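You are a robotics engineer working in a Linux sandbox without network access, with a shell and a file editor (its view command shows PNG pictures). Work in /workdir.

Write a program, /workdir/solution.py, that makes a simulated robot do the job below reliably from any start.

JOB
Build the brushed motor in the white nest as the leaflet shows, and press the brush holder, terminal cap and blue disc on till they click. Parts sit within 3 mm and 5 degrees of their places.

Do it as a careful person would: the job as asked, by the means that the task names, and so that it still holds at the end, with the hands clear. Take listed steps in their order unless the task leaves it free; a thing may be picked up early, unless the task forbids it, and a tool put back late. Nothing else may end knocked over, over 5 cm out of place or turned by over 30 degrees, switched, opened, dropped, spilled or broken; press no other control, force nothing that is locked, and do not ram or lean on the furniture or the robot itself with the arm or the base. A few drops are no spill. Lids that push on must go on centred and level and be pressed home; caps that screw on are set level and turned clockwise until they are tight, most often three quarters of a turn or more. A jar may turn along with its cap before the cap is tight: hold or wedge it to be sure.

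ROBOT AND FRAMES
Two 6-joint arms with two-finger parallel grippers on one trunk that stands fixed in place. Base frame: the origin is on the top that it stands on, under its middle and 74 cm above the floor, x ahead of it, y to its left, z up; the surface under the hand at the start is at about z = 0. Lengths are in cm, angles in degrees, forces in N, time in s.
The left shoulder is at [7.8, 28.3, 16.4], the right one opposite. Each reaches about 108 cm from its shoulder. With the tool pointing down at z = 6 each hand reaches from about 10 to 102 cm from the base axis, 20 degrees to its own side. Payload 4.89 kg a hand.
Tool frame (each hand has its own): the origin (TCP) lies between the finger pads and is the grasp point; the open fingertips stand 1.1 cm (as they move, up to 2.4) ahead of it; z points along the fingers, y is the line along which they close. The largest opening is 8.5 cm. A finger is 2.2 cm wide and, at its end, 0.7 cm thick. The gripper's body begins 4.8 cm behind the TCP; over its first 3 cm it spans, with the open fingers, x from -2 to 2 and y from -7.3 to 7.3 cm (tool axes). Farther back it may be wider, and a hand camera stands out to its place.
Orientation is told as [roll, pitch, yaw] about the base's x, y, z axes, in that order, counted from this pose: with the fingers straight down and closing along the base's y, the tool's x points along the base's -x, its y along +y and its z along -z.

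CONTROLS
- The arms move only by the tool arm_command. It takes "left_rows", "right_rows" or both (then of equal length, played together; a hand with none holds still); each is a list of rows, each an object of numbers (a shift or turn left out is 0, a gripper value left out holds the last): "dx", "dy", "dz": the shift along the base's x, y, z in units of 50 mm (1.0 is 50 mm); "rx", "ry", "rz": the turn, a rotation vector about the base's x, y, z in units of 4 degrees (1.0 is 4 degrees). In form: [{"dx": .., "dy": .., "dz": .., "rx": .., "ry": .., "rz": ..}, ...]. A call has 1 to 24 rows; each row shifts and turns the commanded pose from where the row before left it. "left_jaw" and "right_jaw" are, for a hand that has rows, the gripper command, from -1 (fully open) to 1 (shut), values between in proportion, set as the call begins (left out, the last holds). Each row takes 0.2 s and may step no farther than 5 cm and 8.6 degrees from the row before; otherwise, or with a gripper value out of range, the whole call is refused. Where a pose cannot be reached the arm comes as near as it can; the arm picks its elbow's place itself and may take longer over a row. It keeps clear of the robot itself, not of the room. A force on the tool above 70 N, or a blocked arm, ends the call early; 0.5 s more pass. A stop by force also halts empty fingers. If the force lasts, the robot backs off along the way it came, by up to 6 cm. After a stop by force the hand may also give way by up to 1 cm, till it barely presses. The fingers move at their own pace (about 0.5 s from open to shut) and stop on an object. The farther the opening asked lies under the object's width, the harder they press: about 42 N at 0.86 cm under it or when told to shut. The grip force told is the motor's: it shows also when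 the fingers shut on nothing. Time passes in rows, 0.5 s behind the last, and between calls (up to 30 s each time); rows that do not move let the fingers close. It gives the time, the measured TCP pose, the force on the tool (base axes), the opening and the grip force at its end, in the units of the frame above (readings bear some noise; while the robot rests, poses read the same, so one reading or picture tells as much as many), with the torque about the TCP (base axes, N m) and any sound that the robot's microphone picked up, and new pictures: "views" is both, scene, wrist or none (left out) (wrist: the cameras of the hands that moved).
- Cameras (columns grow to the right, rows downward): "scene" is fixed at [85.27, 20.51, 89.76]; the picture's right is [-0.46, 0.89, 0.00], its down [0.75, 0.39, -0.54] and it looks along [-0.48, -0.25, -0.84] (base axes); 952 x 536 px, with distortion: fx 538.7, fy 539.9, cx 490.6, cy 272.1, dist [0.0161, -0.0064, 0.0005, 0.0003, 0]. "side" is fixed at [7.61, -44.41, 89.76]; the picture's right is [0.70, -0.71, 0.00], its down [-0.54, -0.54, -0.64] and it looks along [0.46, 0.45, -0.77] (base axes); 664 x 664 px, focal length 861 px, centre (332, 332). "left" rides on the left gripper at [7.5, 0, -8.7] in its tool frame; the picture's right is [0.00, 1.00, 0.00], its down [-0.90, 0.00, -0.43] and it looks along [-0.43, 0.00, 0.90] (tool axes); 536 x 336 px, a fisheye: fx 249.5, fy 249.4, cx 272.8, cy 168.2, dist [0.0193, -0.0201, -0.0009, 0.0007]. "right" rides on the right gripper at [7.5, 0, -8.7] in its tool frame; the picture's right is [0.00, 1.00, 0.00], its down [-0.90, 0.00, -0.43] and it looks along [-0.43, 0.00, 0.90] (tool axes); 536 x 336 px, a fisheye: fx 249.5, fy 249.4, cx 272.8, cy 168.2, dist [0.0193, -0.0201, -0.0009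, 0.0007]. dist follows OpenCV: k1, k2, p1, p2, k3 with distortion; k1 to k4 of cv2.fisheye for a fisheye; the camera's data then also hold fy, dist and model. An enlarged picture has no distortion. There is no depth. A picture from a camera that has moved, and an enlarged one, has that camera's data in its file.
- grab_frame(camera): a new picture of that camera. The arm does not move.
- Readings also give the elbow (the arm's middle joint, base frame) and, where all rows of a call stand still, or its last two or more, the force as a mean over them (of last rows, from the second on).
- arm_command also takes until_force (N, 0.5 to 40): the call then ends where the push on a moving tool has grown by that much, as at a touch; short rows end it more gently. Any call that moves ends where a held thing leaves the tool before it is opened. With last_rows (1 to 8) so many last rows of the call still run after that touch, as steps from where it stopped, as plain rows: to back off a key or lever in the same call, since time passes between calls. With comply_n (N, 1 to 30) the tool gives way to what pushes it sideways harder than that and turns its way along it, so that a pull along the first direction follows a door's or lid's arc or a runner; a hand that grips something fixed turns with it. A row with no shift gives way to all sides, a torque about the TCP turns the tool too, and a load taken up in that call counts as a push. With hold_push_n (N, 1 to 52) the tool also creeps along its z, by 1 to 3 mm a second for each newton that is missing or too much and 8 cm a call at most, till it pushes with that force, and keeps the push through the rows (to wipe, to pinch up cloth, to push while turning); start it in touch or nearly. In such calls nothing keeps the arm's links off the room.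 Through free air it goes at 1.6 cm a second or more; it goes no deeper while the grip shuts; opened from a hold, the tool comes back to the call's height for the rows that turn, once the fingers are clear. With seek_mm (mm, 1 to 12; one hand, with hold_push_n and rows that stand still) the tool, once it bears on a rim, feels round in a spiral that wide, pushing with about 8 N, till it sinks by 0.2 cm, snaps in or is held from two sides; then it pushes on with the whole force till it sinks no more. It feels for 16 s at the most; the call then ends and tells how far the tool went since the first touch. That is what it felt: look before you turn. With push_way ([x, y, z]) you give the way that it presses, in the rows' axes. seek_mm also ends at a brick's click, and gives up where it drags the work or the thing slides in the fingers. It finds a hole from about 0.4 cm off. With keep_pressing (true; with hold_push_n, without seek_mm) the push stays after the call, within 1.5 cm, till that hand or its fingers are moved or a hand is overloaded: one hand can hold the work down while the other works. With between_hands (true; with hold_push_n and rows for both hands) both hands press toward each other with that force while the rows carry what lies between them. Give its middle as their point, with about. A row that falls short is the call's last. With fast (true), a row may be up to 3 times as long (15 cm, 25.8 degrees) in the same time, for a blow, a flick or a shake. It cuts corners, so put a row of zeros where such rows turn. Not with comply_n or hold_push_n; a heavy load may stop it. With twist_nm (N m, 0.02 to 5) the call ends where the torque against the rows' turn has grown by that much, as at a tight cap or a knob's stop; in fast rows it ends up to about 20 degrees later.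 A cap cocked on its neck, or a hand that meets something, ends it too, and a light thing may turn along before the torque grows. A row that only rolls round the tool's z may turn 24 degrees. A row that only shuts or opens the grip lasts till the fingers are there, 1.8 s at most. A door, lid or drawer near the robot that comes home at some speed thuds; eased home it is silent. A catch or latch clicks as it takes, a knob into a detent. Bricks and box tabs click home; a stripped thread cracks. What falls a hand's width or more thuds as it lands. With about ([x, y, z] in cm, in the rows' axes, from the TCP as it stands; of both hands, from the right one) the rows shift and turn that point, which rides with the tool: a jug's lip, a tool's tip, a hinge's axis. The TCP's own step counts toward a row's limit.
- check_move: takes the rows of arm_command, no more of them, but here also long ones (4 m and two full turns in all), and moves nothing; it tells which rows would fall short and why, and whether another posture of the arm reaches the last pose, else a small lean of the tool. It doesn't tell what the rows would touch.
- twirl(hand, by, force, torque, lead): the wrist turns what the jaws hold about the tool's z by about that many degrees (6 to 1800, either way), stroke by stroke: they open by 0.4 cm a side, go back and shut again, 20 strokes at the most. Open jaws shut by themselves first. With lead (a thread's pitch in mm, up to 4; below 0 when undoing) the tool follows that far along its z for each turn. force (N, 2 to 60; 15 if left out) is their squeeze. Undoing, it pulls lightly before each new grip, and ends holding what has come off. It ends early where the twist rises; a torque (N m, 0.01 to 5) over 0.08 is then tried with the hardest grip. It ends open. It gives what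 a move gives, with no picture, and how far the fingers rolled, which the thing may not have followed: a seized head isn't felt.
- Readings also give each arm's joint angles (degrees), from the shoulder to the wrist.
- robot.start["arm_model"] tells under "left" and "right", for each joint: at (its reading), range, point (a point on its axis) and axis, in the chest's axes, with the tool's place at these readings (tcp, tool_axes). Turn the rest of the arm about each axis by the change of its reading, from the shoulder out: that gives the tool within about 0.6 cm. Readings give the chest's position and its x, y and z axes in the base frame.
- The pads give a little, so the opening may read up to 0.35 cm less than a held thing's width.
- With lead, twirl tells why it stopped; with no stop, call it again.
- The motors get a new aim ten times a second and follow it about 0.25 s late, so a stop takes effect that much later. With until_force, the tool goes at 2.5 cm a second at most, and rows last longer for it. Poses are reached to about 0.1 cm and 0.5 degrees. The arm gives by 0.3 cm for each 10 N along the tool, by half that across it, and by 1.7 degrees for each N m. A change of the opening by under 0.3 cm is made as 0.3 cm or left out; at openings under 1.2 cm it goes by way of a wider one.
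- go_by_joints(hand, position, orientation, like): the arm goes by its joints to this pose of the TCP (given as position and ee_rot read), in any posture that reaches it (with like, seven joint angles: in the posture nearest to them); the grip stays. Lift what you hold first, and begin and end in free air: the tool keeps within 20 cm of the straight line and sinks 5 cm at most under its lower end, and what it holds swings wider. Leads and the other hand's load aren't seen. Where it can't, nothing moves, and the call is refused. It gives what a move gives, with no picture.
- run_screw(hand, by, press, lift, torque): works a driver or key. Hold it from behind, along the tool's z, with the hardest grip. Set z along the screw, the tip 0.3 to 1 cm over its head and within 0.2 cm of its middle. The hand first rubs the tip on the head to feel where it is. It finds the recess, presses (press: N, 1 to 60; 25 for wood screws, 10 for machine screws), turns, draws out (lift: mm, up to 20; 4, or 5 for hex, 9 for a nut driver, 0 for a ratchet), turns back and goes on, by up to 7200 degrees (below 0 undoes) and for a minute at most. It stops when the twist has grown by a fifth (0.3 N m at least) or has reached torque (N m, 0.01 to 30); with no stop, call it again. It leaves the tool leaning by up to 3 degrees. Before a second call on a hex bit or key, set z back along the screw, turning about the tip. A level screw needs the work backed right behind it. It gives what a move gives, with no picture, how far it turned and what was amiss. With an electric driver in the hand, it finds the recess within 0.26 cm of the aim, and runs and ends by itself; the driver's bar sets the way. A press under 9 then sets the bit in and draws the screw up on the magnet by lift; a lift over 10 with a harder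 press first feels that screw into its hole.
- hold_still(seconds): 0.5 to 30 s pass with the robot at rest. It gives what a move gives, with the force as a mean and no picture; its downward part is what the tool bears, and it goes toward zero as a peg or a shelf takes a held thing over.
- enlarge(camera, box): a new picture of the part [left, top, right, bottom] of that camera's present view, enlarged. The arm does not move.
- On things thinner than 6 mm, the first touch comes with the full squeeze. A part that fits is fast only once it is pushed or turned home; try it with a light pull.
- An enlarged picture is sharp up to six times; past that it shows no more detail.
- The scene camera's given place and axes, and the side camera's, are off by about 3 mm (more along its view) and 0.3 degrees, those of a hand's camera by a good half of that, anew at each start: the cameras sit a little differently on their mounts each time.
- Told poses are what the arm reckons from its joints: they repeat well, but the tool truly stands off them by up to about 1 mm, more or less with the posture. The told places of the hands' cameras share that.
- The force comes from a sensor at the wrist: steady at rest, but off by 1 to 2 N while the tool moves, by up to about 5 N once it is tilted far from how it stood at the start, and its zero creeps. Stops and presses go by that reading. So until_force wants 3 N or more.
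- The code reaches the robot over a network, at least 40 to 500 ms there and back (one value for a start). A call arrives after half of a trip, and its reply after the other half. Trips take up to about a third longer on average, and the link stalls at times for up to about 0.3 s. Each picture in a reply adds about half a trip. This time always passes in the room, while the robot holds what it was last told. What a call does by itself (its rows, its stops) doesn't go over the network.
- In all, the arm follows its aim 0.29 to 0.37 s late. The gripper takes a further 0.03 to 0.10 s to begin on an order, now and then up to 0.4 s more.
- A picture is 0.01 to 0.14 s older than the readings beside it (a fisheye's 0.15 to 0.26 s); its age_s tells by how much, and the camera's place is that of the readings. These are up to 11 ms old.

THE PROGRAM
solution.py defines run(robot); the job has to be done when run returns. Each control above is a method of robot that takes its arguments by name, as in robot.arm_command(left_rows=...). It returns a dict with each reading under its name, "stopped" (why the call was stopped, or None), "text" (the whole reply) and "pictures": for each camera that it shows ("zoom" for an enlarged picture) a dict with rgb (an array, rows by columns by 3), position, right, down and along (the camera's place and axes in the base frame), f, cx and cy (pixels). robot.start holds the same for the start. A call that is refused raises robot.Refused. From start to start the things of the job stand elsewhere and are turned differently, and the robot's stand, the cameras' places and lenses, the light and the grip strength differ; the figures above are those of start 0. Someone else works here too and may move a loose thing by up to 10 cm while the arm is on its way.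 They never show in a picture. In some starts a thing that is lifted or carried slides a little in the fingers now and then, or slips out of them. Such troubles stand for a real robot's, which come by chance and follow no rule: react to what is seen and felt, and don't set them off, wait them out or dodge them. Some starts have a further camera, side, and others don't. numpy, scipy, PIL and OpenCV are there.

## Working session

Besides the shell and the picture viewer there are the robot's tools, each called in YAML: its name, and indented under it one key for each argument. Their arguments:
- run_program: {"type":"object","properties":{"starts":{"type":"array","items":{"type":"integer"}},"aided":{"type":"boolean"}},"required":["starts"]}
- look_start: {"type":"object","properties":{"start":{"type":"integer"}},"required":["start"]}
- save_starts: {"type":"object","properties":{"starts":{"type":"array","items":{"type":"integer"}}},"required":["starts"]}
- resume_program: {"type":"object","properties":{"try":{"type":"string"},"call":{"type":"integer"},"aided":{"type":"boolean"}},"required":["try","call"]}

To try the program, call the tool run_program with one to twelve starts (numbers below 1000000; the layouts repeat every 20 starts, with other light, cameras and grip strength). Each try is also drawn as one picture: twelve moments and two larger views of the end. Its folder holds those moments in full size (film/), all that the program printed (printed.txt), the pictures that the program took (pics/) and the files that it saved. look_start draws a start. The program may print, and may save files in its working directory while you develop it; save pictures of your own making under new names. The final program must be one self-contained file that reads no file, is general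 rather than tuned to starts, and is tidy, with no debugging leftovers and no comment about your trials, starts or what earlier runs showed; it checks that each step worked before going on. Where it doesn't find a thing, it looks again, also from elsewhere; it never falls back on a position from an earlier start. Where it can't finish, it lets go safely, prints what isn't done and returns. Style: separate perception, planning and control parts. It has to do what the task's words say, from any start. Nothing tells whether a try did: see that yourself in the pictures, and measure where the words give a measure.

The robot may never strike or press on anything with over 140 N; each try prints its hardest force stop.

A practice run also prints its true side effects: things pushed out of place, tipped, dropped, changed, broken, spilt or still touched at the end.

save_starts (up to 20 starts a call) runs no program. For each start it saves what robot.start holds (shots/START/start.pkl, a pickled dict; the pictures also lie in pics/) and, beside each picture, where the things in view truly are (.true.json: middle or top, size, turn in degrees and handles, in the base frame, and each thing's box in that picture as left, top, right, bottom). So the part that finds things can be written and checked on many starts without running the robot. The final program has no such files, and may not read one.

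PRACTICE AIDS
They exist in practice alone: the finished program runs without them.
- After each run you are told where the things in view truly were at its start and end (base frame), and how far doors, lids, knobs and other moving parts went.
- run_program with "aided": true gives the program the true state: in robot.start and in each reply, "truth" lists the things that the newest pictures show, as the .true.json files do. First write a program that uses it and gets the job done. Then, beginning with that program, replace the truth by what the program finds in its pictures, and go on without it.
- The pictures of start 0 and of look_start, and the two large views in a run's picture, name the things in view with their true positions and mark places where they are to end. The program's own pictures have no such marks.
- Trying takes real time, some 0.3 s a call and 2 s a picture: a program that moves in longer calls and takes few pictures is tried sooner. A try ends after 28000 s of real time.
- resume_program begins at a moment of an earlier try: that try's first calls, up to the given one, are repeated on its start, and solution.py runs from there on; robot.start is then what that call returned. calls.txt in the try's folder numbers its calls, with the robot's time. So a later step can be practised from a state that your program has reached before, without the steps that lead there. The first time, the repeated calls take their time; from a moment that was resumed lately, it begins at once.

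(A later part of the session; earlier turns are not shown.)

run_program:
  starts: [0,2,4,5,7,8,10,11,13,17,18,19]
  aided: true

```text
start 0: the program ran to its end; ended at 664 s after 460 calls; force stops 0; side effects: none; picture: runs/031_start0/film.png
truly, at the start (base frame, cm): large motor can middle [35.1, 8.8, 3.0], turned 99.0 degrees; flux sleeve middle [32.1, 18.2, 1.6], turned -115.0 degrees; ferrite magnet ring middle [27.8, 10.4, 1.8], turned -4.0 degrees; large wound rotor middle [37.0, -14.0, 6.3], turned -90.0 degrees; brush holder middle [42.7, -0.4, 0.8], turned 31.0 degrees; terminal cap middle [24.7, -12.1, 0.8], turned 26.0 degrees; speed sensor disc middle [31.2, -11.8, 0.7], turned 100.0 degrees; parts bin middle [65.5, 48.0, 3.0], turned -93.0 degrees; leaflet middle [57.8, 7.1, 13.3], turned -88.0 degrees; parts bin middle [65.5, -48.0, 3.0], turned -87.0 degrees
truly, at the end (base frame, cm): large motor can middle [32.0, 0.0, 6.2], turned -28.0 degrees; flux sleeve middle [32.0, 0.0, 6.0], turned -112.0 degrees; ferrite magnet ring middle [32.0, 0.0, 6.0], turned -16.0 degrees; large wound rotor middle [32.0, -0.1, 7.2], turned -80.0 degrees; brush holder middle [32.0, 0.0, 9.6], turned -89.0 degrees; terminal cap middle [32.0, 0.0, 10.9], turned 91.0 degrees; speed sensor disc middle [32.0, -0.1, 12.6], turned 110.0 degrees; leaflet middle [57.8, 7.1, 13.3], turned -88.0 degrees
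The motor is built.

start 2: the program ran to its end; ended at 818 s after 655 calls; force stops 0; side effects: none; picture: runs/031_start2/film.png
truly, at the start (base frame, cm): large motor can middle [20.3, 19.0, 3.0], turned 128.0 degrees; flux sleeve middle [10.7, 14.9, 1.6], turned -15.0 degrees; ferrite magnet ring middle [25.7, 31.6, 1.8], turned 60.0 degrees; large wound rotor middle [22.0, -9.0, 6.3], turned -90.0 degrees; brush holder middle [27.6, -1.9, 0.8], turned 37.0 degrees; terminal cap middle [22.6, -19.1, 0.8], turned -46.0 degrees; speed sensor disc middle [14.3, -5.1, 0.7], turned 23.0 degrees; parts bin middle [50.5, 53.0, 3.0], turned -93.0 degrees; leaflet middle [43.4, 4.2, 13.3], turned -94.0 degrees
truly, at the end (base frame, cm): 
The motor is built.

start 4: the program ran to its end; ended at 966 s after 702 calls; force stops 0; side effects: none; picture: runs/031_start4/film.png
truly, at the start (base frame, cm): large motor can middle [26.0, -11.2, 3.0], turned -36.0 degrees; flux sleeve middle [24.4, 6.9, 1.6], turned -175.0 degrees; ferrite magnet ring middle [25.3, 15.1, 1.8], turned 26.0 degrees; large wound rotor middle [42.0, -19.0, 6.3], turned -90.0 degrees; brush holder middle [40.0, 7.2, 0.8], turned -88.0 degrees; terminal cap middle [47.9, -9.6, 0.8], turned 118.0 degrees; speed sensor disc middle [9.4, -17.6, 0.7], turned -30.0 degrees; leaflet middle [62.5, -8.1, 13.3], turned -89.0 degrees; parts bin middle [70.5, -53.0, 3.0], turned -87.0 degrees
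truly, at the end (base frame, cm): large motor can middle [37.0, -5.0, 6.2], turned 25.0 degrees; flux sleeve middle [36.9, -5.0, 6.0], turned 152.0 degrees; ferrite magnet ring middle [36.9, -5.0, 6.0], turned 92.0 degrees; large wound rotor middle [37.0, -5.0, 7.2], turned 29.0 degrees; brush holder middle [37.0, -5.0, 9.6], turned -90.0 degrees; terminal cap middle [37.0, -5.0, 10.9], turned 90.0 degrees; speed sensor disc middle [37.0, -5.0, 12.6], turned 18.0 degrees; leaflet middle [62.5, -8.1, 13.3], turned -89.0 degrees
The motor is built.

start 5: the program ran to its end; ended at 2093 s after 1960 calls; force stops 0; side effects: none; picture: runs/031_start5/film.png
truly, at the start (base frame, cm): large motor can middle [25.4, 22.8, 3.0], turned 71.0 degrees; flux sleeve middle [17.5, 19.8, 1.6], turned -5.0 degrees; ferrite magnet ring middle [11.4, 6.5, 1.8], turned 48.0 degrees; large wound rotor middle [27.0, -4.0, 6.3], turned -90.0 degrees; brush holder middle [34.2, -8.8, 0.8], turned -102.0 degrees; terminal cap middle [6.4, -10.3, 0.8], turned 141.0 degrees; speed sensor disc middle [14.3, -15.6, 0.7], turned 73.0 degrees; leaflet middle [41.8, 22.3, 13.3], turned -83.0 degrees; parts bin middle [55.5, 58.0, 3.0], turned -93.0 degrees; parts bin middle [55.5, -38.0, 3.0], turned -87.0 degrees
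truly, at the end (base frame, cm): large motor can middle [22.0, 10.0, 6.2], turned 77.0 degrees; flux sleeve middle [22.0, 10.0, 6.0], turned 129.0 degrees; ferrite magnet ring middle [-7.5, 26.4, 1.9], turned 139.0 degrees; large wound rotor middle [27.0, -4.0, 6.3], turned -90.0 degrees; brush holder middle [34.2, -8.8, 0.8], turned -102.0 degrees; terminal cap middle [6.4, -10.3, 0.8], turned 141.0 degrees; speed sensor disc middle [14.3, -15.6, 0.7], turned 73.0 degrees; leaflet middle [42.0, 22.3, 13.3], turned -83.0 degrees
Stopped: the magnet ring could not be fitted.

start 7: the program ran to its end; ended at 618 s after 400 calls; force stops 0; side effects: none; picture: runs/031_start7/film.png
truly, at the start (base frame, cm): large motor can middle [43.6, -7.8, 3.0], turned -126.0 degrees; flux sleeve middle [31.7, 10.2, 1.6], turned 94.0 degrees; ferrite magnet ring middle [35.9, 17.5, 1.8], turned 162.0 degrees; large wound rotor middle [42.0, -19.0, 6.3], turned -90.0 degrees; brush holder middle [13.5, 1.8, 0.8], turned -6.0 degrees; terminal cap middle [27.7, -34.2, 0.8], turned -85.0 degrees; speed sensor disc middle [25.4, 6.7, 0.7], turned -38.0 degrees; parts bin middle [70.5, 43.0, 3.0], turned -93.0 degrees; leaflet middle [63.2, 1.8, 13.3], turned -74.0 degrees
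truly, at the end (base frame, cm): large motor can middle [37.0, -5.0, 6.2], turned -123.0 degrees; flux sleeve middle [37.0, -5.1, 6.0], turned -42.0 degrees; ferrite magnet ring middle [37.0, -5.1, 6.0], turned 66.0 degrees; large wound rotor middle [36.9, -5.0, 7.2], turned -10.0 degrees; brush holder middle [37.0, -5.0, 9.6], turned 90.0 degrees; terminal cap middle [37.0, -5.0, 10.9], turned -90.0 degrees; speed sensor disc middle [36.9, -5.0, 12.6], turned -37.0 degrees; leaflet middle [63.2, 1.8, 13.3], turned -74.0 degrees
The motor is built.

start 8: the program ran to its end; ended at 1194 s after 703 calls; force stops 0; side effects: none; picture: runs/031_start8/film.png
truly, at the start (base frame, cm): large motor can middle [27.6, -4.0, 3.0], turned -160.0 degrees; flux sleeve middle [38.5, 20.8, 1.6], turned 160.0 degrees; ferrite magnet ring middle [28.4, 33.3, 1.8], turned 169.0 degrees; large wound rotor middle [37.0, -4.0, 6.3], turned -90.0 degrees; brush holder middle [34.4, -21.7, 0.8], turned -58.0 degrees; terminal cap middle [41.7, 8.8, 0.8], turned 96.0 degrees; speed sensor disc middle [22.9, -13.7, 0.7], turned -43.0 degrees; leaflet middle [58.4, 13.2, 13.3], turned -96.0 degrees; parts bin middle [65.5, -38.0, 3.0], turned -87.0 degrees; parts bin middle [65.5, 58.0, 3.0], turned -93.0 degrees
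truly, at the end (base frame, cm): large motor can middle [32.0, 10.0, 6.2], turned -147.0 degrees; flux sleeve middle [32.0, 10.0, 6.0], turned -2.0 degrees; ferrite magnet ring middle [32.0, 10.0, 6.0], turned 46.0 degrees; large wound rotor middle [32.0, 10.0, 7.2], turned -175.0 degrees; brush holder middle [32.0, 10.0, 9.6], turned 90.0 degrees; terminal cap middle [32.0, 10.0, 10.9], turned -90.0 degrees; speed sensor disc middle [32.0, 10.0, 12.6], turned -71.0 degrees; leaflet middle [58.6, 13.2, 13.3], turned -96.0 degrees
The motor is built.

start 10: the program ran to its end; ended at 305 s after 245 calls; force stops 0; side effects: none; picture: runs/031_start10/film.png
truly, at the start (base frame, cm): large motor can middle [29.4, 21.0, 3.0], turned 166.0 degrees; flux sleeve middle [27.4, 37.0, 1.6], turned -94.0 degrees; ferrite magnet ring middle [12.4, 22.8, 1.8], turned -124.0 degrees; large wound rotor middle [27.0, -4.0, 6.3], turned -90.0 degrees; brush holder middle [32.3, -12.2, 0.8], turned 142.0 degrees; terminal cap middle [21.9, -18.9, 0.8], turned 23.0 degrees; speed sensor disc middle [12.5, 16.0, 0.7], turned -101.0 degrees; leaflet middle [49.2, 10.5, 13.3], turned -91.0 degrees
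truly, at the end (base frame, cm): large motor can middle [22.0, 10.0, 6.2], turned 163.0 degrees; flux sleeve middle [22.1, 10.0, 6.0], turned 7.0 degrees; ferrite magnet ring middle [12.7, 29.7, 1.8], turned 2.0 degrees; large wound rotor middle [27.0, -4.0, 6.3], turned -90.0 degrees; brush holder middle [32.3, -12.2, 0.8], turned 142.0 degrees; terminal cap middle [21.9, -18.9, 0.8], turned 23.0 degrees; speed sensor disc middle [12.5, 16.0, 0.7], turned -101.0 degrees; leaflet middle [49.2, 10.5, 13.3], turned -91.0 degrees
Stopped: the right arm did not get where it was sent.

start 11: the program ran to its end; ended at 1600 s after 1055 calls; force stops 0; side effects: none; picture: runs/031_start11/film.png
truly, at the start (base frame, cm): large motor can middle [19.3, 20.7, 3.0], turned 100.0 degrees; flux sleeve middle [28.5, 19.2, 1.6], turned -28.0 degrees; ferrite magnet ring middle [28.4, 9.1, 1.8], turned -30.0 degrees; large wound rotor middle [27.0, -14.0, 6.3], turned -90.0 degrees; brush holder middle [2.9, -27.2, 0.8], turned 45.0 degrees; terminal cap middle [-0.8, -12.6, 0.8], turned -83.0 degrees; speed sensor disc middle [12.7, -10.6, 0.7], turned 153.0 degrees; leaflet middle [50.6, 7.6, 13.3], turned -96.0 degrees; parts bin middle [55.5, -48.0, 3.0], turned -87.0 degrees; parts bin middle [55.5, 48.0, 3.0], turned -93.0 degrees
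truly, at the end (base frame, cm): 
Stopped: the terminal cap could not be fitted.

start 13: the program ran to its end; ended at 1151 s after 928 calls; force stops 0; side effects: bm magnet on the floor; picture: runs/031_start13/film.png
truly, at the start (base frame, cm): large motor can middle [11.1, 22.3, 3.0], turned -42.0 degrees; flux sleeve middle [19.0, 28.2, 1.6], turned -100.0 degrees; ferrite magnet ring middle [30.5, 7.4, 1.8], turned -50.0 degrees; large wound rotor middle [27.0, 1.0, 6.3], turned -90.0 degrees; brush holder middle [12.1, 4.2, 0.8], turned 130.0 degrees; terminal cap middle [13.2, -4.6, 0.8], turned 33.0 degrees; speed sensor disc middle [25.2, -14.5, 0.7], turned -126.0 degrees; parts bin middle [55.5, 63.0, 3.0], turned -93.0 degrees; leaflet middle [49.1, 20.2, 13.3], turned -100.0 degrees; parts bin middle [55.5, -33.0, 3.0], turned -87.0 degrees
truly, at the end (base frame, cm): large motor can middle [22.0, 15.0, 6.2], turned -60.0 degrees; flux sleeve middle [21.9, 15.0, 6.0], turned -154.0 degrees; ferrite magnet ring middle [-12.8, -42.6, -72.1], turned 91.0 degrees; large wound rotor middle [27.0, 1.0, 6.3], turned -90.0 degrees; brush holder middle [12.1, 4.2, 0.8], turned 130.0 degrees; terminal cap middle [13.2, -4.6, 0.8], turned 33.0 degrees; speed sensor disc middle [25.2, -14.5, 0.7], turned -126.0 degrees; leaflet middle [49.2, 20.2, 13.3], turned -100.0 degrees
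Stopped: the magnet ring could not be fitted.

start 17: the program ran to its end; ended at 1267 s after 809 calls; force stops 0; side effects: none; picture: runs/031_start17/film.png
truly, at the start (base frame, cm): large motor can middle [24.0, 3.5, 3.0], turned 176.0 degrees; flux sleeve middle [20.7, 33.0, 1.6], turned -97.0 degrees; ferrite magnet ring middle [44.6, 8.7, 1.8], turned -111.0 degrees; large wound rotor middle [37.0, -4.0, 6.3], turned -90.0 degrees; brush holder middle [35.7, -15.4, 0.8], turned 47.0 degrees; terminal cap middle [13.7, -14.6, 0.8], turned -37.0 degrees; speed sensor disc middle [24.8, 17.5, 0.7], turned 155.0 degrees; leaflet middle [60.3, 8.5, 13.3], turned -85.0 degrees; parts bin middle [65.5, 58.0, 3.0], turned -93.0 degrees; parts bin middle [65.5, -38.0, 3.0], turned -87.0 degrees
truly, at the end (base frame, cm): large motor can middle [32.0, 10.0, 6.2], turned 155.0 degrees; flux sleeve middle [32.0, 10.0, 6.0], turned -135.0 degrees; ferrite magnet ring middle [32.0, 9.9, 6.0], turned -161.0 degrees; large wound rotor middle [32.0, 9.9, 7.2], turned -168.0 degrees; brush holder middle [32.0, 10.0, 9.6], turned -90.0 degrees; terminal cap middle [32.0, 10.0, 10.9], turned 90.0 degrees; speed sensor disc middle [32.0, 9.9, 12.6], turned -180.0 degrees; leaflet middle [60.3, 8.5, 13.3], turned -85.0 degrees
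The motor is built.

start 18: the program ran to its end; ended at 724 s after 507 calls; force stops 0; side effects: none; picture: runs/031_start18/film.png
truly, at the start (base frame, cm): large motor can middle [19.3, 23.3, 3.0], turned 55.0 degrees; flux sleeve middle [30.2, 30.9, 1.6], turned -124.0 degrees; ferrite magnet ring middle [8.7, 8.0, 1.8], turned 159.0 degrees; large wound rotor middle [32.0, -9.0, 6.3], turned -90.0 degrees; brush holder middle [25.0, -27.3, 0.8], turned 70.0 degrees; terminal cap middle [35.0, 4.2, 0.8], turned -28.0 degrees; speed sensor disc middle [35.0, 14.0, 0.7], turned 26.0 degrees; leaflet middle [51.9, 14.8, 13.3], turned -90.0 degrees; parts bin middle [60.5, 53.0, 3.0], turned -93.0 degrees; parts bin middle [60.5, -43.0, 3.0], turned -87.0 degrees
truly, at the end (base frame, cm): large motor can middle [27.0, 5.0, 6.2], turned 36.0 degrees; flux sleeve middle [27.0, 5.0, 6.0], turned 127.0 degrees; ferrite magnet ring middle [27.0, 5.1, 6.0], turned 169.0 degrees; large wound rotor middle [27.0, 5.0, 7.2], turned -57.0 degrees; brush holder middle [27.0, 5.0, 9.6], turned 88.0 degrees; terminal cap middle [27.0, 5.0, 10.9], turned 90.0 degrees; speed sensor disc middle [27.0, 5.0, 12.6], turned 0.0 degrees; leaflet middle [51.9, 14.8, 13.3], turned -90.0 degrees
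The motor is built.

start 19: the program ran to its end; ended at 921 s after 683 calls; force stops 0; side effects: none; picture: runs/031_start19/film.png
truly, at the start (base frame, cm): large motor can middle [46.9, 3.0, 3.0], turned 161.0 degrees; flux sleeve middle [18.7, 31.7, 1.6], turned -116.0 degrees; ferrite magnet ring middle [30.0, 15.9, 1.8], turned 61.0 degrees; large wound rotor middle [42.0, -9.0, 6.3], turned -90.0 degrees; brush holder middle [41.5, -27.8, 0.8], turned 110.0 degrees; terminal cap middle [40.8, 16.9, 0.8], turned -114.0 degrees; speed sensor disc middle [22.6, -17.8, 0.7], turned -135.0 degrees; parts bin middle [70.5, -43.0, 3.0], turned -87.0 degrees; leaflet middle [63.0, -3.0, 13.3], turned -93.0 degrees
truly, at the end (base frame, cm): large motor can middle [37.0, 5.0, 6.2], turned 164.0 degrees; flux sleeve middle [37.0, 5.0, 6.0], turned 26.0 degrees; ferrite magnet ring middle [37.1, 5.0, 6.0], turned 139.0 degrees; large wound rotor middle [37.0, 5.0, 7.2], turned -74.0 degrees; brush holder middle [37.0, 5.0, 9.6], turned -89.0 degrees; terminal cap middle [37.0, 5.0, 10.9], turned -90.0 degrees; speed sensor disc middle [37.0, 5.0, 12.6], turned -126.0 degrees; leaflet middle [63.0, -3.0, 13.3], turned -93.0 degrees
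The motor is built.
```

```bash
cd /workdir; cat fs.sh; cat lg.sh; ls; wc -l src/*.py
```

```text
#!/bin/bash
# compact story of a fall experiment
for d in $(ls -d runs/$1_start* | sort -V); do echo -n "${d#*start}: "; grep ">>\|grasp \|DROP" $d/log.txt | grep -v "dropped\|Not done\|tilt 0 lean -\?0 " | sed -E 's/>> The .* needs another attempt: /!/; s/; the commanded.*//; s/stopped in row.*left the tool/SLIP/; s/  grasp [a-z ]*tilt /t/; s/ lean /L/; s/ need.*//; s/DROP /|/; s/ from nest.*//; s/it was not found where.*/NF/; s/it was not as it had.*/MOVED/; s/(flux |ring|brush |terminal |blue )//' | cut -c1-60 | tr '\n' ' ' | cut -c1-600; echo; done
#!/bin/bash
# compact log: lg.sh RUN START [from] [n]
grep -v "on_motor.*sup 0\.[0-3]\| wide \| cal " runs/$1_start$2/log.txt | sed -E "s/ rot \[0.0 0.0 -?0.0\]//; s/\{'until_force': /{uf/; s/stopped in row.*asked.*/STOP/; s/'hold_push_n': /hp/" | tail -n +${3:-1} | head -${4:-200} | cut -c1-170
build.sh
dev_awk.py
dev_fall.py
dev_log.py
dev_rot.py
dev_survey.py
dev_tip.py
dev_x.py
dev_y.py
dev_z.py
dv.py
e1.py
e10.py
e11.py
e12.py
e2.py
e3.py
e4.py
e5.py
e6.py
e7.py
e8.py
e9.py
ed.py
fallen.pkl
fs.sh
geo.py
geo2.py
geo3.py
good_017.py
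lg.sh
lib0.py
mont.py
pics
runs
shots
show.py
solution.py
src
src_024
src_026
src_030
start0
summ.py
t.py
t10.py
t11.py
t12.py
t13.py
t14.py
t15.py
t16.py
t17.py
t18.py
t19.py
t2.py
t3.py
t4.py
t5.py
t6.py
t7.py
t8.py
t9.py
vis0.py
  312 src/p1_model.py
  555 src/p2_perception.py
  320 src/p3_planning.py
  170 src/p4_control.py
  404 src/p5_job.py
 1761 total
```

```bash
cd /workdir; cat src/p5_job.py
```

```text
# ======================================================================================
# The job: one part after the other, each step checked
# ======================================================================================

SEATED = 0.2  # a part that stands less than this over its seat is home
THINNEST_GRIP = 0.8  # fingers that close farther than this have lost the part
SQUARE = 2.0  # a part that is turned by less than this lies as the leaflet shows
ATTEMPTS = 10  # for each part


def swing_round(arm, swing, stretch):
    arm.follow(arc_path(arm, swing, stretch), step=4.8, rest_between=False)


class Assembly:
    """Builds the motor with one arm at a time, while the other waits out of the way."""

    def __init__(self, robot):
        self.arm, self.idle = Arm(robot, "right"), Arm(robot, "left")
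        self.scene = Scene()
        self.misturns = {}  # of each part, as it was seen when it had been fitted
        self.failed_grasps = []
        self.load = None  # the part in the hand and its pose in the tool's frame
        self.taken_from = None  # where the tool would put that part back, if it has to

    # ---- getting about

    def park(self, arm):
        swing_round(arm, 140 * SIDES[arm.side], 52)

    def change_arms(self):
        self.park(self.arm)
        self.arm, self.idle = self.idle, self.arm
        swing_round(self.arm, *arm_polar(self.arm, [32, 0, 0]))
        if self.arm.nest is None and not self.calibrate(self.scene.fixtures[NEST]):
            self.arm.nest = self.idle.nest

    def travel(self, goal, then=(), **options):
        """Takes a clear way to the goal if the arm reaches it and the poses after it."""
        points, leave_out = hand_points(self.arm.opening), ()
        if self.load:
            part, held = self.load
            points, leave_out = np.vstack([points, held.to_outer(part.hull)]), (part,)
        for path in routes(self.arm, Obstacles(self.scene, leave_out), self.arm.aim, goal, points):
            if self.arm.can_follow([*path, *then]):
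                self.arm.follow(path, **options)
                self.arm.tare()
                return True
        return False

    def rise(self):
        """Lifts the hand clear and points it straight down."""
        above = self.arm.aim.at_height(max(self.arm.aim.p[2], HOVER))
        self.arm.follow([above], step=3.0)
        if above.tilt < 178:
            self.travel(straightened(above))

    # ---- looking

    def survey(self, wanted, least_views=1):
        """Looks from place after place until the things are found; returns the views."""
        views = []
        for goal in lookouts(self.arm):
            path = [pulled_in(self.arm, self.arm.aim.at_height(max(goal.p[2], self.arm.aim.p[2])))]
            path += glide(self.arm, path[0], goal)
            if self.arm.can_follow(path):
                self.arm.follow(path)
                views.append(self.arm.look_around())
                self.scene.take_in(views[-1])
            if len(views) >= least_views and set(wanted) <= set(self.scene.places(SURE)):
                break
        return views

    def search_for(self, part):
        """Looks for a missing part; if it stands nowhere, it may have tipped over."""
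        views = self.survey([part])
        if part not in self.scene.places(SURE):
            for view in views:
                self.scene.take_in_fallen(view, part)

    def calibrate(self, nest):
        """Measures the nest and the camera's mount; returns whether the nest was there."""
        views = [self.arm.look_at(nest.p + 2 * UP, 6.5)
                 for goal in calibration_poses(self.arm, self.scene, nest) if self.travel(goal)]
        result = calibrate(views, nest, self.scene.built)
        if result:
            self.arm.mount_error, self.arm.nest = result
        return bool(result)

    def find_nest(self):
        self.survey((NEST, *LEAFLET_ORDER), least_views=4)
        for _ in range(3):
            nest = self.scene.places(SURE).get(NEST)
            if nest and self.calibrate(nest):
                self.scene.fixtures[NEST] = self.arm.nest
                return
            if nest:
                self.scene.doubt(NEST, nest)
            self.survey([NEST])
        raise Trouble("the nest was not found")

    def examine(self, part, guess, reach):
        """The pose of a part from a close view, or None if it is not there."""
        pose = recognise(self.arm.look_at_part(part, guess, reach), part, guess, reach)
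        if pose:
            self.scene.confirm(part, pose)
        return pose

    def inspect(self, part):
        """The pose of the part on the motor, or None if it is not there."""
        seat = self.arm.seat(part)
        others = motor_bodies(self.arm.nest, self.scene.built)
        for goal in inspection_poses(self.arm):
            if apart(self.arm.aim, goal) + abs(wrap(self.arm.aim.yaw - goal.yaw)) > 1:
                if not self.travel(goal):
                    continue
            view = self.arm.look_at(seat.p + part.height * UP, 4.0)
            for heights in ([0], np.arange(0.3, part.entry - part.seat + 0.2, 0.3)):
                pose, support = measure_on_motor(view, part, seat, others, heights)
                if support > 0.5:
                    return measure_turn(view, part, pose) or pose
        return None

    # ---- taking a part

    def hover_over(self, part, pose, turn_known):
        """Brings a hand over the part; returns its pose for the grasp, or None if there is none."""
        for groups in good_grasps(part, pose, turn_known), awkward_grasps(part, pose):
            for arm in self.arm, self.idle:
                task = arm, self.scene, part, pose, groups, self.failed_grasps
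                if arm is not self.arm and grasps(*task):
                    self.change_arms()
                for grasp, opening in grasps(*task):
                    if self.travel(grasp.at_height(HOVER), [grasp], opening=opening):
                        return grasp
        return None

    def approach(self, part):
        """Finds the part on the bench, wherever it has got to; returns its pose."""
        searched = False
        for _ in range(8):
            if not searched and part not in self.scene.places(SURE):
                self.search_for(part)
                searched = True
            guess = self.scene.places().get(part)
            if guess is None:
                break
            if self.hover_over(part, guess, turn_known=False):
                pose = self.examine(part, guess, 1.0)
                if pose:
                    return pose
                self.rise()
                self.scene.doubt(part, guess)
                self.scene.take_in(self.arm.look_around())
            else:
                self.scene.doubt(part, guess)
        raise Trouble("it was not found where a hand can get at it")

    def grip(self, part, pose):
        """Closes the fingers on the part, after a last look at it."""
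        grasp = self.hover_over(part, pose, turn_known=True)
        if grasp is None:
            raise Trouble("no hand can get at it")
        arm = self.arm
        self.failed_grasps.append(grasp)  # until the fingers have the part
        arm.follow([grasp.at_height(pose.to_outer(part.hull)[:, 2].max() + 3.5)], step=3.0)
        seen = self.examine(part, pose, 0.5)
        if seen is None or seen.R[:, 2] @ pose.R[:, 2] < 0.9:
            raise Trouble("it was not as it had been seen")
        shift = (part.middle(seen) - part.middle(pose)) * [1, 1, 0]
        grasp = grasp.shifted(shift)
        arm.follow([grasp.at_height(arm.aim.p[2] - 0.6)])
        if arm.feel_to(grasp, 5):
            raise Trouble("the fingers met something on their way down")
        arm.set_opening(0)
        if not -0.4 < arm.opening - part.width(pose, grasp) < 0.3:
            raise Trouble("the fingers did not get it")
        self.failed_grasps.pop()
        # The pads turn a lying part parallel to themselves.
        self.load = part, arm.pose.inverse() @ (seen if seen.upright else pose.shifted(shift))
        self.taken_from = arm.pose

    def holds_load(self):
        return self.load is not None and self.arm.opening > THINNEST_GRIP

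    def check_load(self):
        """Measures how the part now sits in the fingers."""
        part, held = self.load
        if not self.holds_load():
            raise Trouble("it slipped out of the fingers")
        view = self.arm.look_at_part(part, self.arm.pose @ held, 1.0)
        held, support = measure_held(view, part, held)
        if support < 0.3:
            raise Trouble("it could not be made out in the fingers")
        turned = measure_turn(view, part, view.hand @ held)
        self.load = part, view.hand.inverse() @ turned if turned else held
        return self.load[1]

    def set_down(self):
        """Sets the part in the hand where the bench is free, on its foot if that can be done."""
        part, held = self.load
        for tool in put_downs(self.arm, self.scene, part, held):
            above = tool.at_height(HOVER)
            if self.travel(above, [tool, above, straightened(above)], step=3.0):
                self.arm.follow([tool.shifted(1.5 * UP)], step=2.0)
                self.arm.feel_to(tool, 4)
                self.scene.note_put_down(part, self.arm.pose @ held)
                self.let_go()
                return self.scene.take_in(self.arm.look_around())
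        raise Trouble("there was no room to set it down")

    def take(self, part):
        """Takes the part from the bench; if the grasp is no good for fitting, it is taken anew."""
        for _ in range(6):
            pose = self.approach(part)
            self.grip(part, pose)
            if can_fit(part, pose, self.load[1], self.arm.opening):
                return self.check_load()
            self.set_down()
        raise Trouble("it would not stand")

    # ---- fitting a part

    def carry(self):
        """Brings the part over the motor; returns its pose there when it is seated."""
        part, held = self.load
        for seat in seats(self.arm, self.scene, part, held):
            above = seat @ Pose((part.entry + 1.0 - part.seat) * UP)
            if self.travel(above @ held.inverse(), [seat @ held.inverse()], step=3.0):
                return seat
        raise Trouble("there was no way to the nest")

    def height_over(self, seat):
        """How high the part in the hand is over its seat."""
        if not self.holds_load():
            raise Trouble("it slipped out of the fingers")
        return (self.arm.pose @ self.load[1]).p[2] - seat.p[2]

    def lower(self, seat):
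        """Lines the part up with the motor and lets it down until it has found its way in."""
        part = self.load[0]
        for spiral in (0.2, 0.4, 0.6):
            held = self.check_load()
            above = (seat @ held.inverse()).shifted((part.entry + 0.3 - part.seat) * UP)
            self.arm.follow([above.shifted(0.7 * UP), above], step=1.0)
            bottom = deepest(part, seat, held)
            self.arm.feel_to(bottom, 8)
            if self.height_over(seat) > part.caught:
                self.arm.seek(spiral)
                if self.arm.pose.p[2] < bottom.p[2]:
                    self.arm.follow([self.arm.aim.at_height(bottom.p[2])], step=1.0)
            if self.height_over(seat) <= part.caught:
                self.taken_from = None
                return
            self.arm.ease_off()
            self.arm.follow([self.arm.aim.at_height(above.p[2] + 0.7)], step=1.0)
        raise Trouble("it did not find its way in")

    def square_up(self, seat):
        """Turns the part in the hand until it lies as in its seat."""
        part = self.load[0]
        for _ in range(3 if part.marks else 0):
            error = part.misturn(self.arm.pose @ self.check_load(), seat)
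            if abs(error) < 1.5:
                break
            self.arm.follow([self.arm.aim.turned(error * UP)])

    def press(self, forces, floor):
        """Presses harder and harder until the part has clicked, or the tool is at the floor."""
        for force in forces:
            if self.has_clicked() or self.arm.pose.p[2] < floor:
                break
            self.arm.push(force)

    def has_clicked(self):
        return self.arm.clicks + self.idle.clicks > 0

    def let_go(self):
        self.arm.ease_off()
        self.arm.release()
        self.load = self.taken_from = None
        self.rise()

    def press_in_grip(self, seat):
        """Finishes with a part that has found its way in, and lets go of it."""
        part = self.load[0]
        self.square_up(seat)
        if part.clicks:
            self.press((15, 25, 35, 45), (seat @ self.load[1].inverse()).p[2] - 0.15)
        self.let_go()

    def press_from_above(self, part, height):
        """Presses with the fingertips on the top of a part that is not yet home."""
        for tool in press_poses(self.arm, self.scene, part):
            if self.travel(tool.at_height(HOVER), [tool], opening=part.press[0]):
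                self.arm.follow([tool.shifted((height + 0.8) * UP)], step=2.0)
                self.arm.feel_to(tool.shifted(-0.5 * UP), 8)
                self.press((20, 30, 40, 52) if part.clicks else (12,), tool.p[2] - 0.4)
                self.arm.ease_off()
                return self.rise()
        raise Trouble("there was no way to press on it")

    def free_hand(self):
        """Sets down what the hand still carries, where it came from, and lifts the hand clear."""
        self.arm.ease_off()
        if self.holds_load() and self.taken_from:
            clear = 3.5 if self.load[0] is ROTOR else 1.0
            self.travel(self.taken_from.shifted(clear * UP), step=3.0)
            self.arm.feel_to(self.taken_from.shifted(-UP), 5)
        self.let_go()

    def advance(self, part, pose):
        """Does what the part needs next, given its pose on the motor; returns False if nothing."""
        if pose is None:
            self.take(part)
            seat = self.carry()
            self.lower(seat)
            self.press_in_grip(seat)
            return True
        seat = self.arm.seat(part)
        height, misturn = pose.p[2] - seat.p[2], part.misturn(pose, seat)
        loose = part.clicks and not self.has_clicked()
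        perched = loose and height > part.caught + SEATED
        if perched or (abs(misturn) > SQUARE and (loose or part is BRUSH_HOLDER)):
            seat = Pose(seat.p, turn(misturn * UP) @ pose.R)
            self.grip(part, pose)
            self.taken_from = None
            if perched:
                self.lower(seat)
            self.press_in_grip(seat)
        elif loose or height > SEATED:
            self.press_from_above(part, height)
        else:
            self.misturns[part] = misturn
            return False
        return True

    def fit(self, part):
        """Fits the part; after a mishap it goes on from wherever the part is then."""
        self.arm.clicks = self.idle.clicks = 0
        pose = None
        for _ in range(ATTEMPTS):
            try:
                if not self.advance(part, pose):
                    self.scene.built.append(part)
                    return
            except Trouble as trouble:
                print(f"The {part.name} needs another attempt: {trouble}.")
                far_from_motor = apart(self.arm.aim, self.arm.nest) > 6
                self.free_hand()
                self.scene.take_in(self.arm.look_around())
                if pose is None and far_from_motor and part in self.scene.places():
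                    continue
            pose = self.inspect(part)
        raise Trouble(f"the {part.name} could not be fitted")

    def square_motor(self):
        """Checks that the last presses have not turned the motor in the nest, or turns it back."""
        arm, opening = self.arm, CAP.grip[0] + SPARE_OPENING
        # Cap and brush holder now turn as one, so they share any turn that lies between them.
        share = (self.misturns[CAP] - self.misturns[BRUSH_HOLDER]) / 2
        for _ in range(3):
            grasp = next((tool for tool in cap_grasps(arm, self.scene)
                          if self.travel(tool.at_height(HOVER), [tool], opening=opening)), None)
            pose = self.inspect(CAP)
            if pose is None:
                raise Trouble("the cap was not seen on the finished motor")
            misturn = CAP.misturn(pose, arm.seat(CAP)) - share
            if abs(misturn) < SQUARE:
                return
            if grasp and not arm.feel_to(grasp.shifted((pose.p - arm.nest.p) * [1, 1, 0]), 5):
                arm.set_opening(0)
                arm.follow([arm.aim.turned(misturn * UP)])
            self.let_go()
        raise Trouble("the motor is still turned in the nest")

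    def build(self):
        self.park(self.idle)
        self.find_nest()
        for part in LEAFLET_ORDER:
            self.fit(part)
        self.square_motor()

    def give_up(self):
        """Lets go safely, takes the hand out of the way and says what is not done."""
        try:
            self.free_hand()
            self.arm.follow([pulled_in(self.arm, self.arm.aim.at_height(HIGH))])
        except Trouble as trouble:
            print(f"The hand could not be taken clear: {trouble}.")
        for part in LEAFLET_ORDER:
            if part not in self.scene.built:
                print(f"Not done: the {part.name} is not fitted.")


def run(robot):
    assembly = Assembly(robot)
    try:
        assembly.build()
    except Exception as trouble:  # whatever it is, the hand has to let go and be clear
        print(f"Stopped: {trouble}.")
        assembly.give_up()
    else:
        print("The motor is built.")
```

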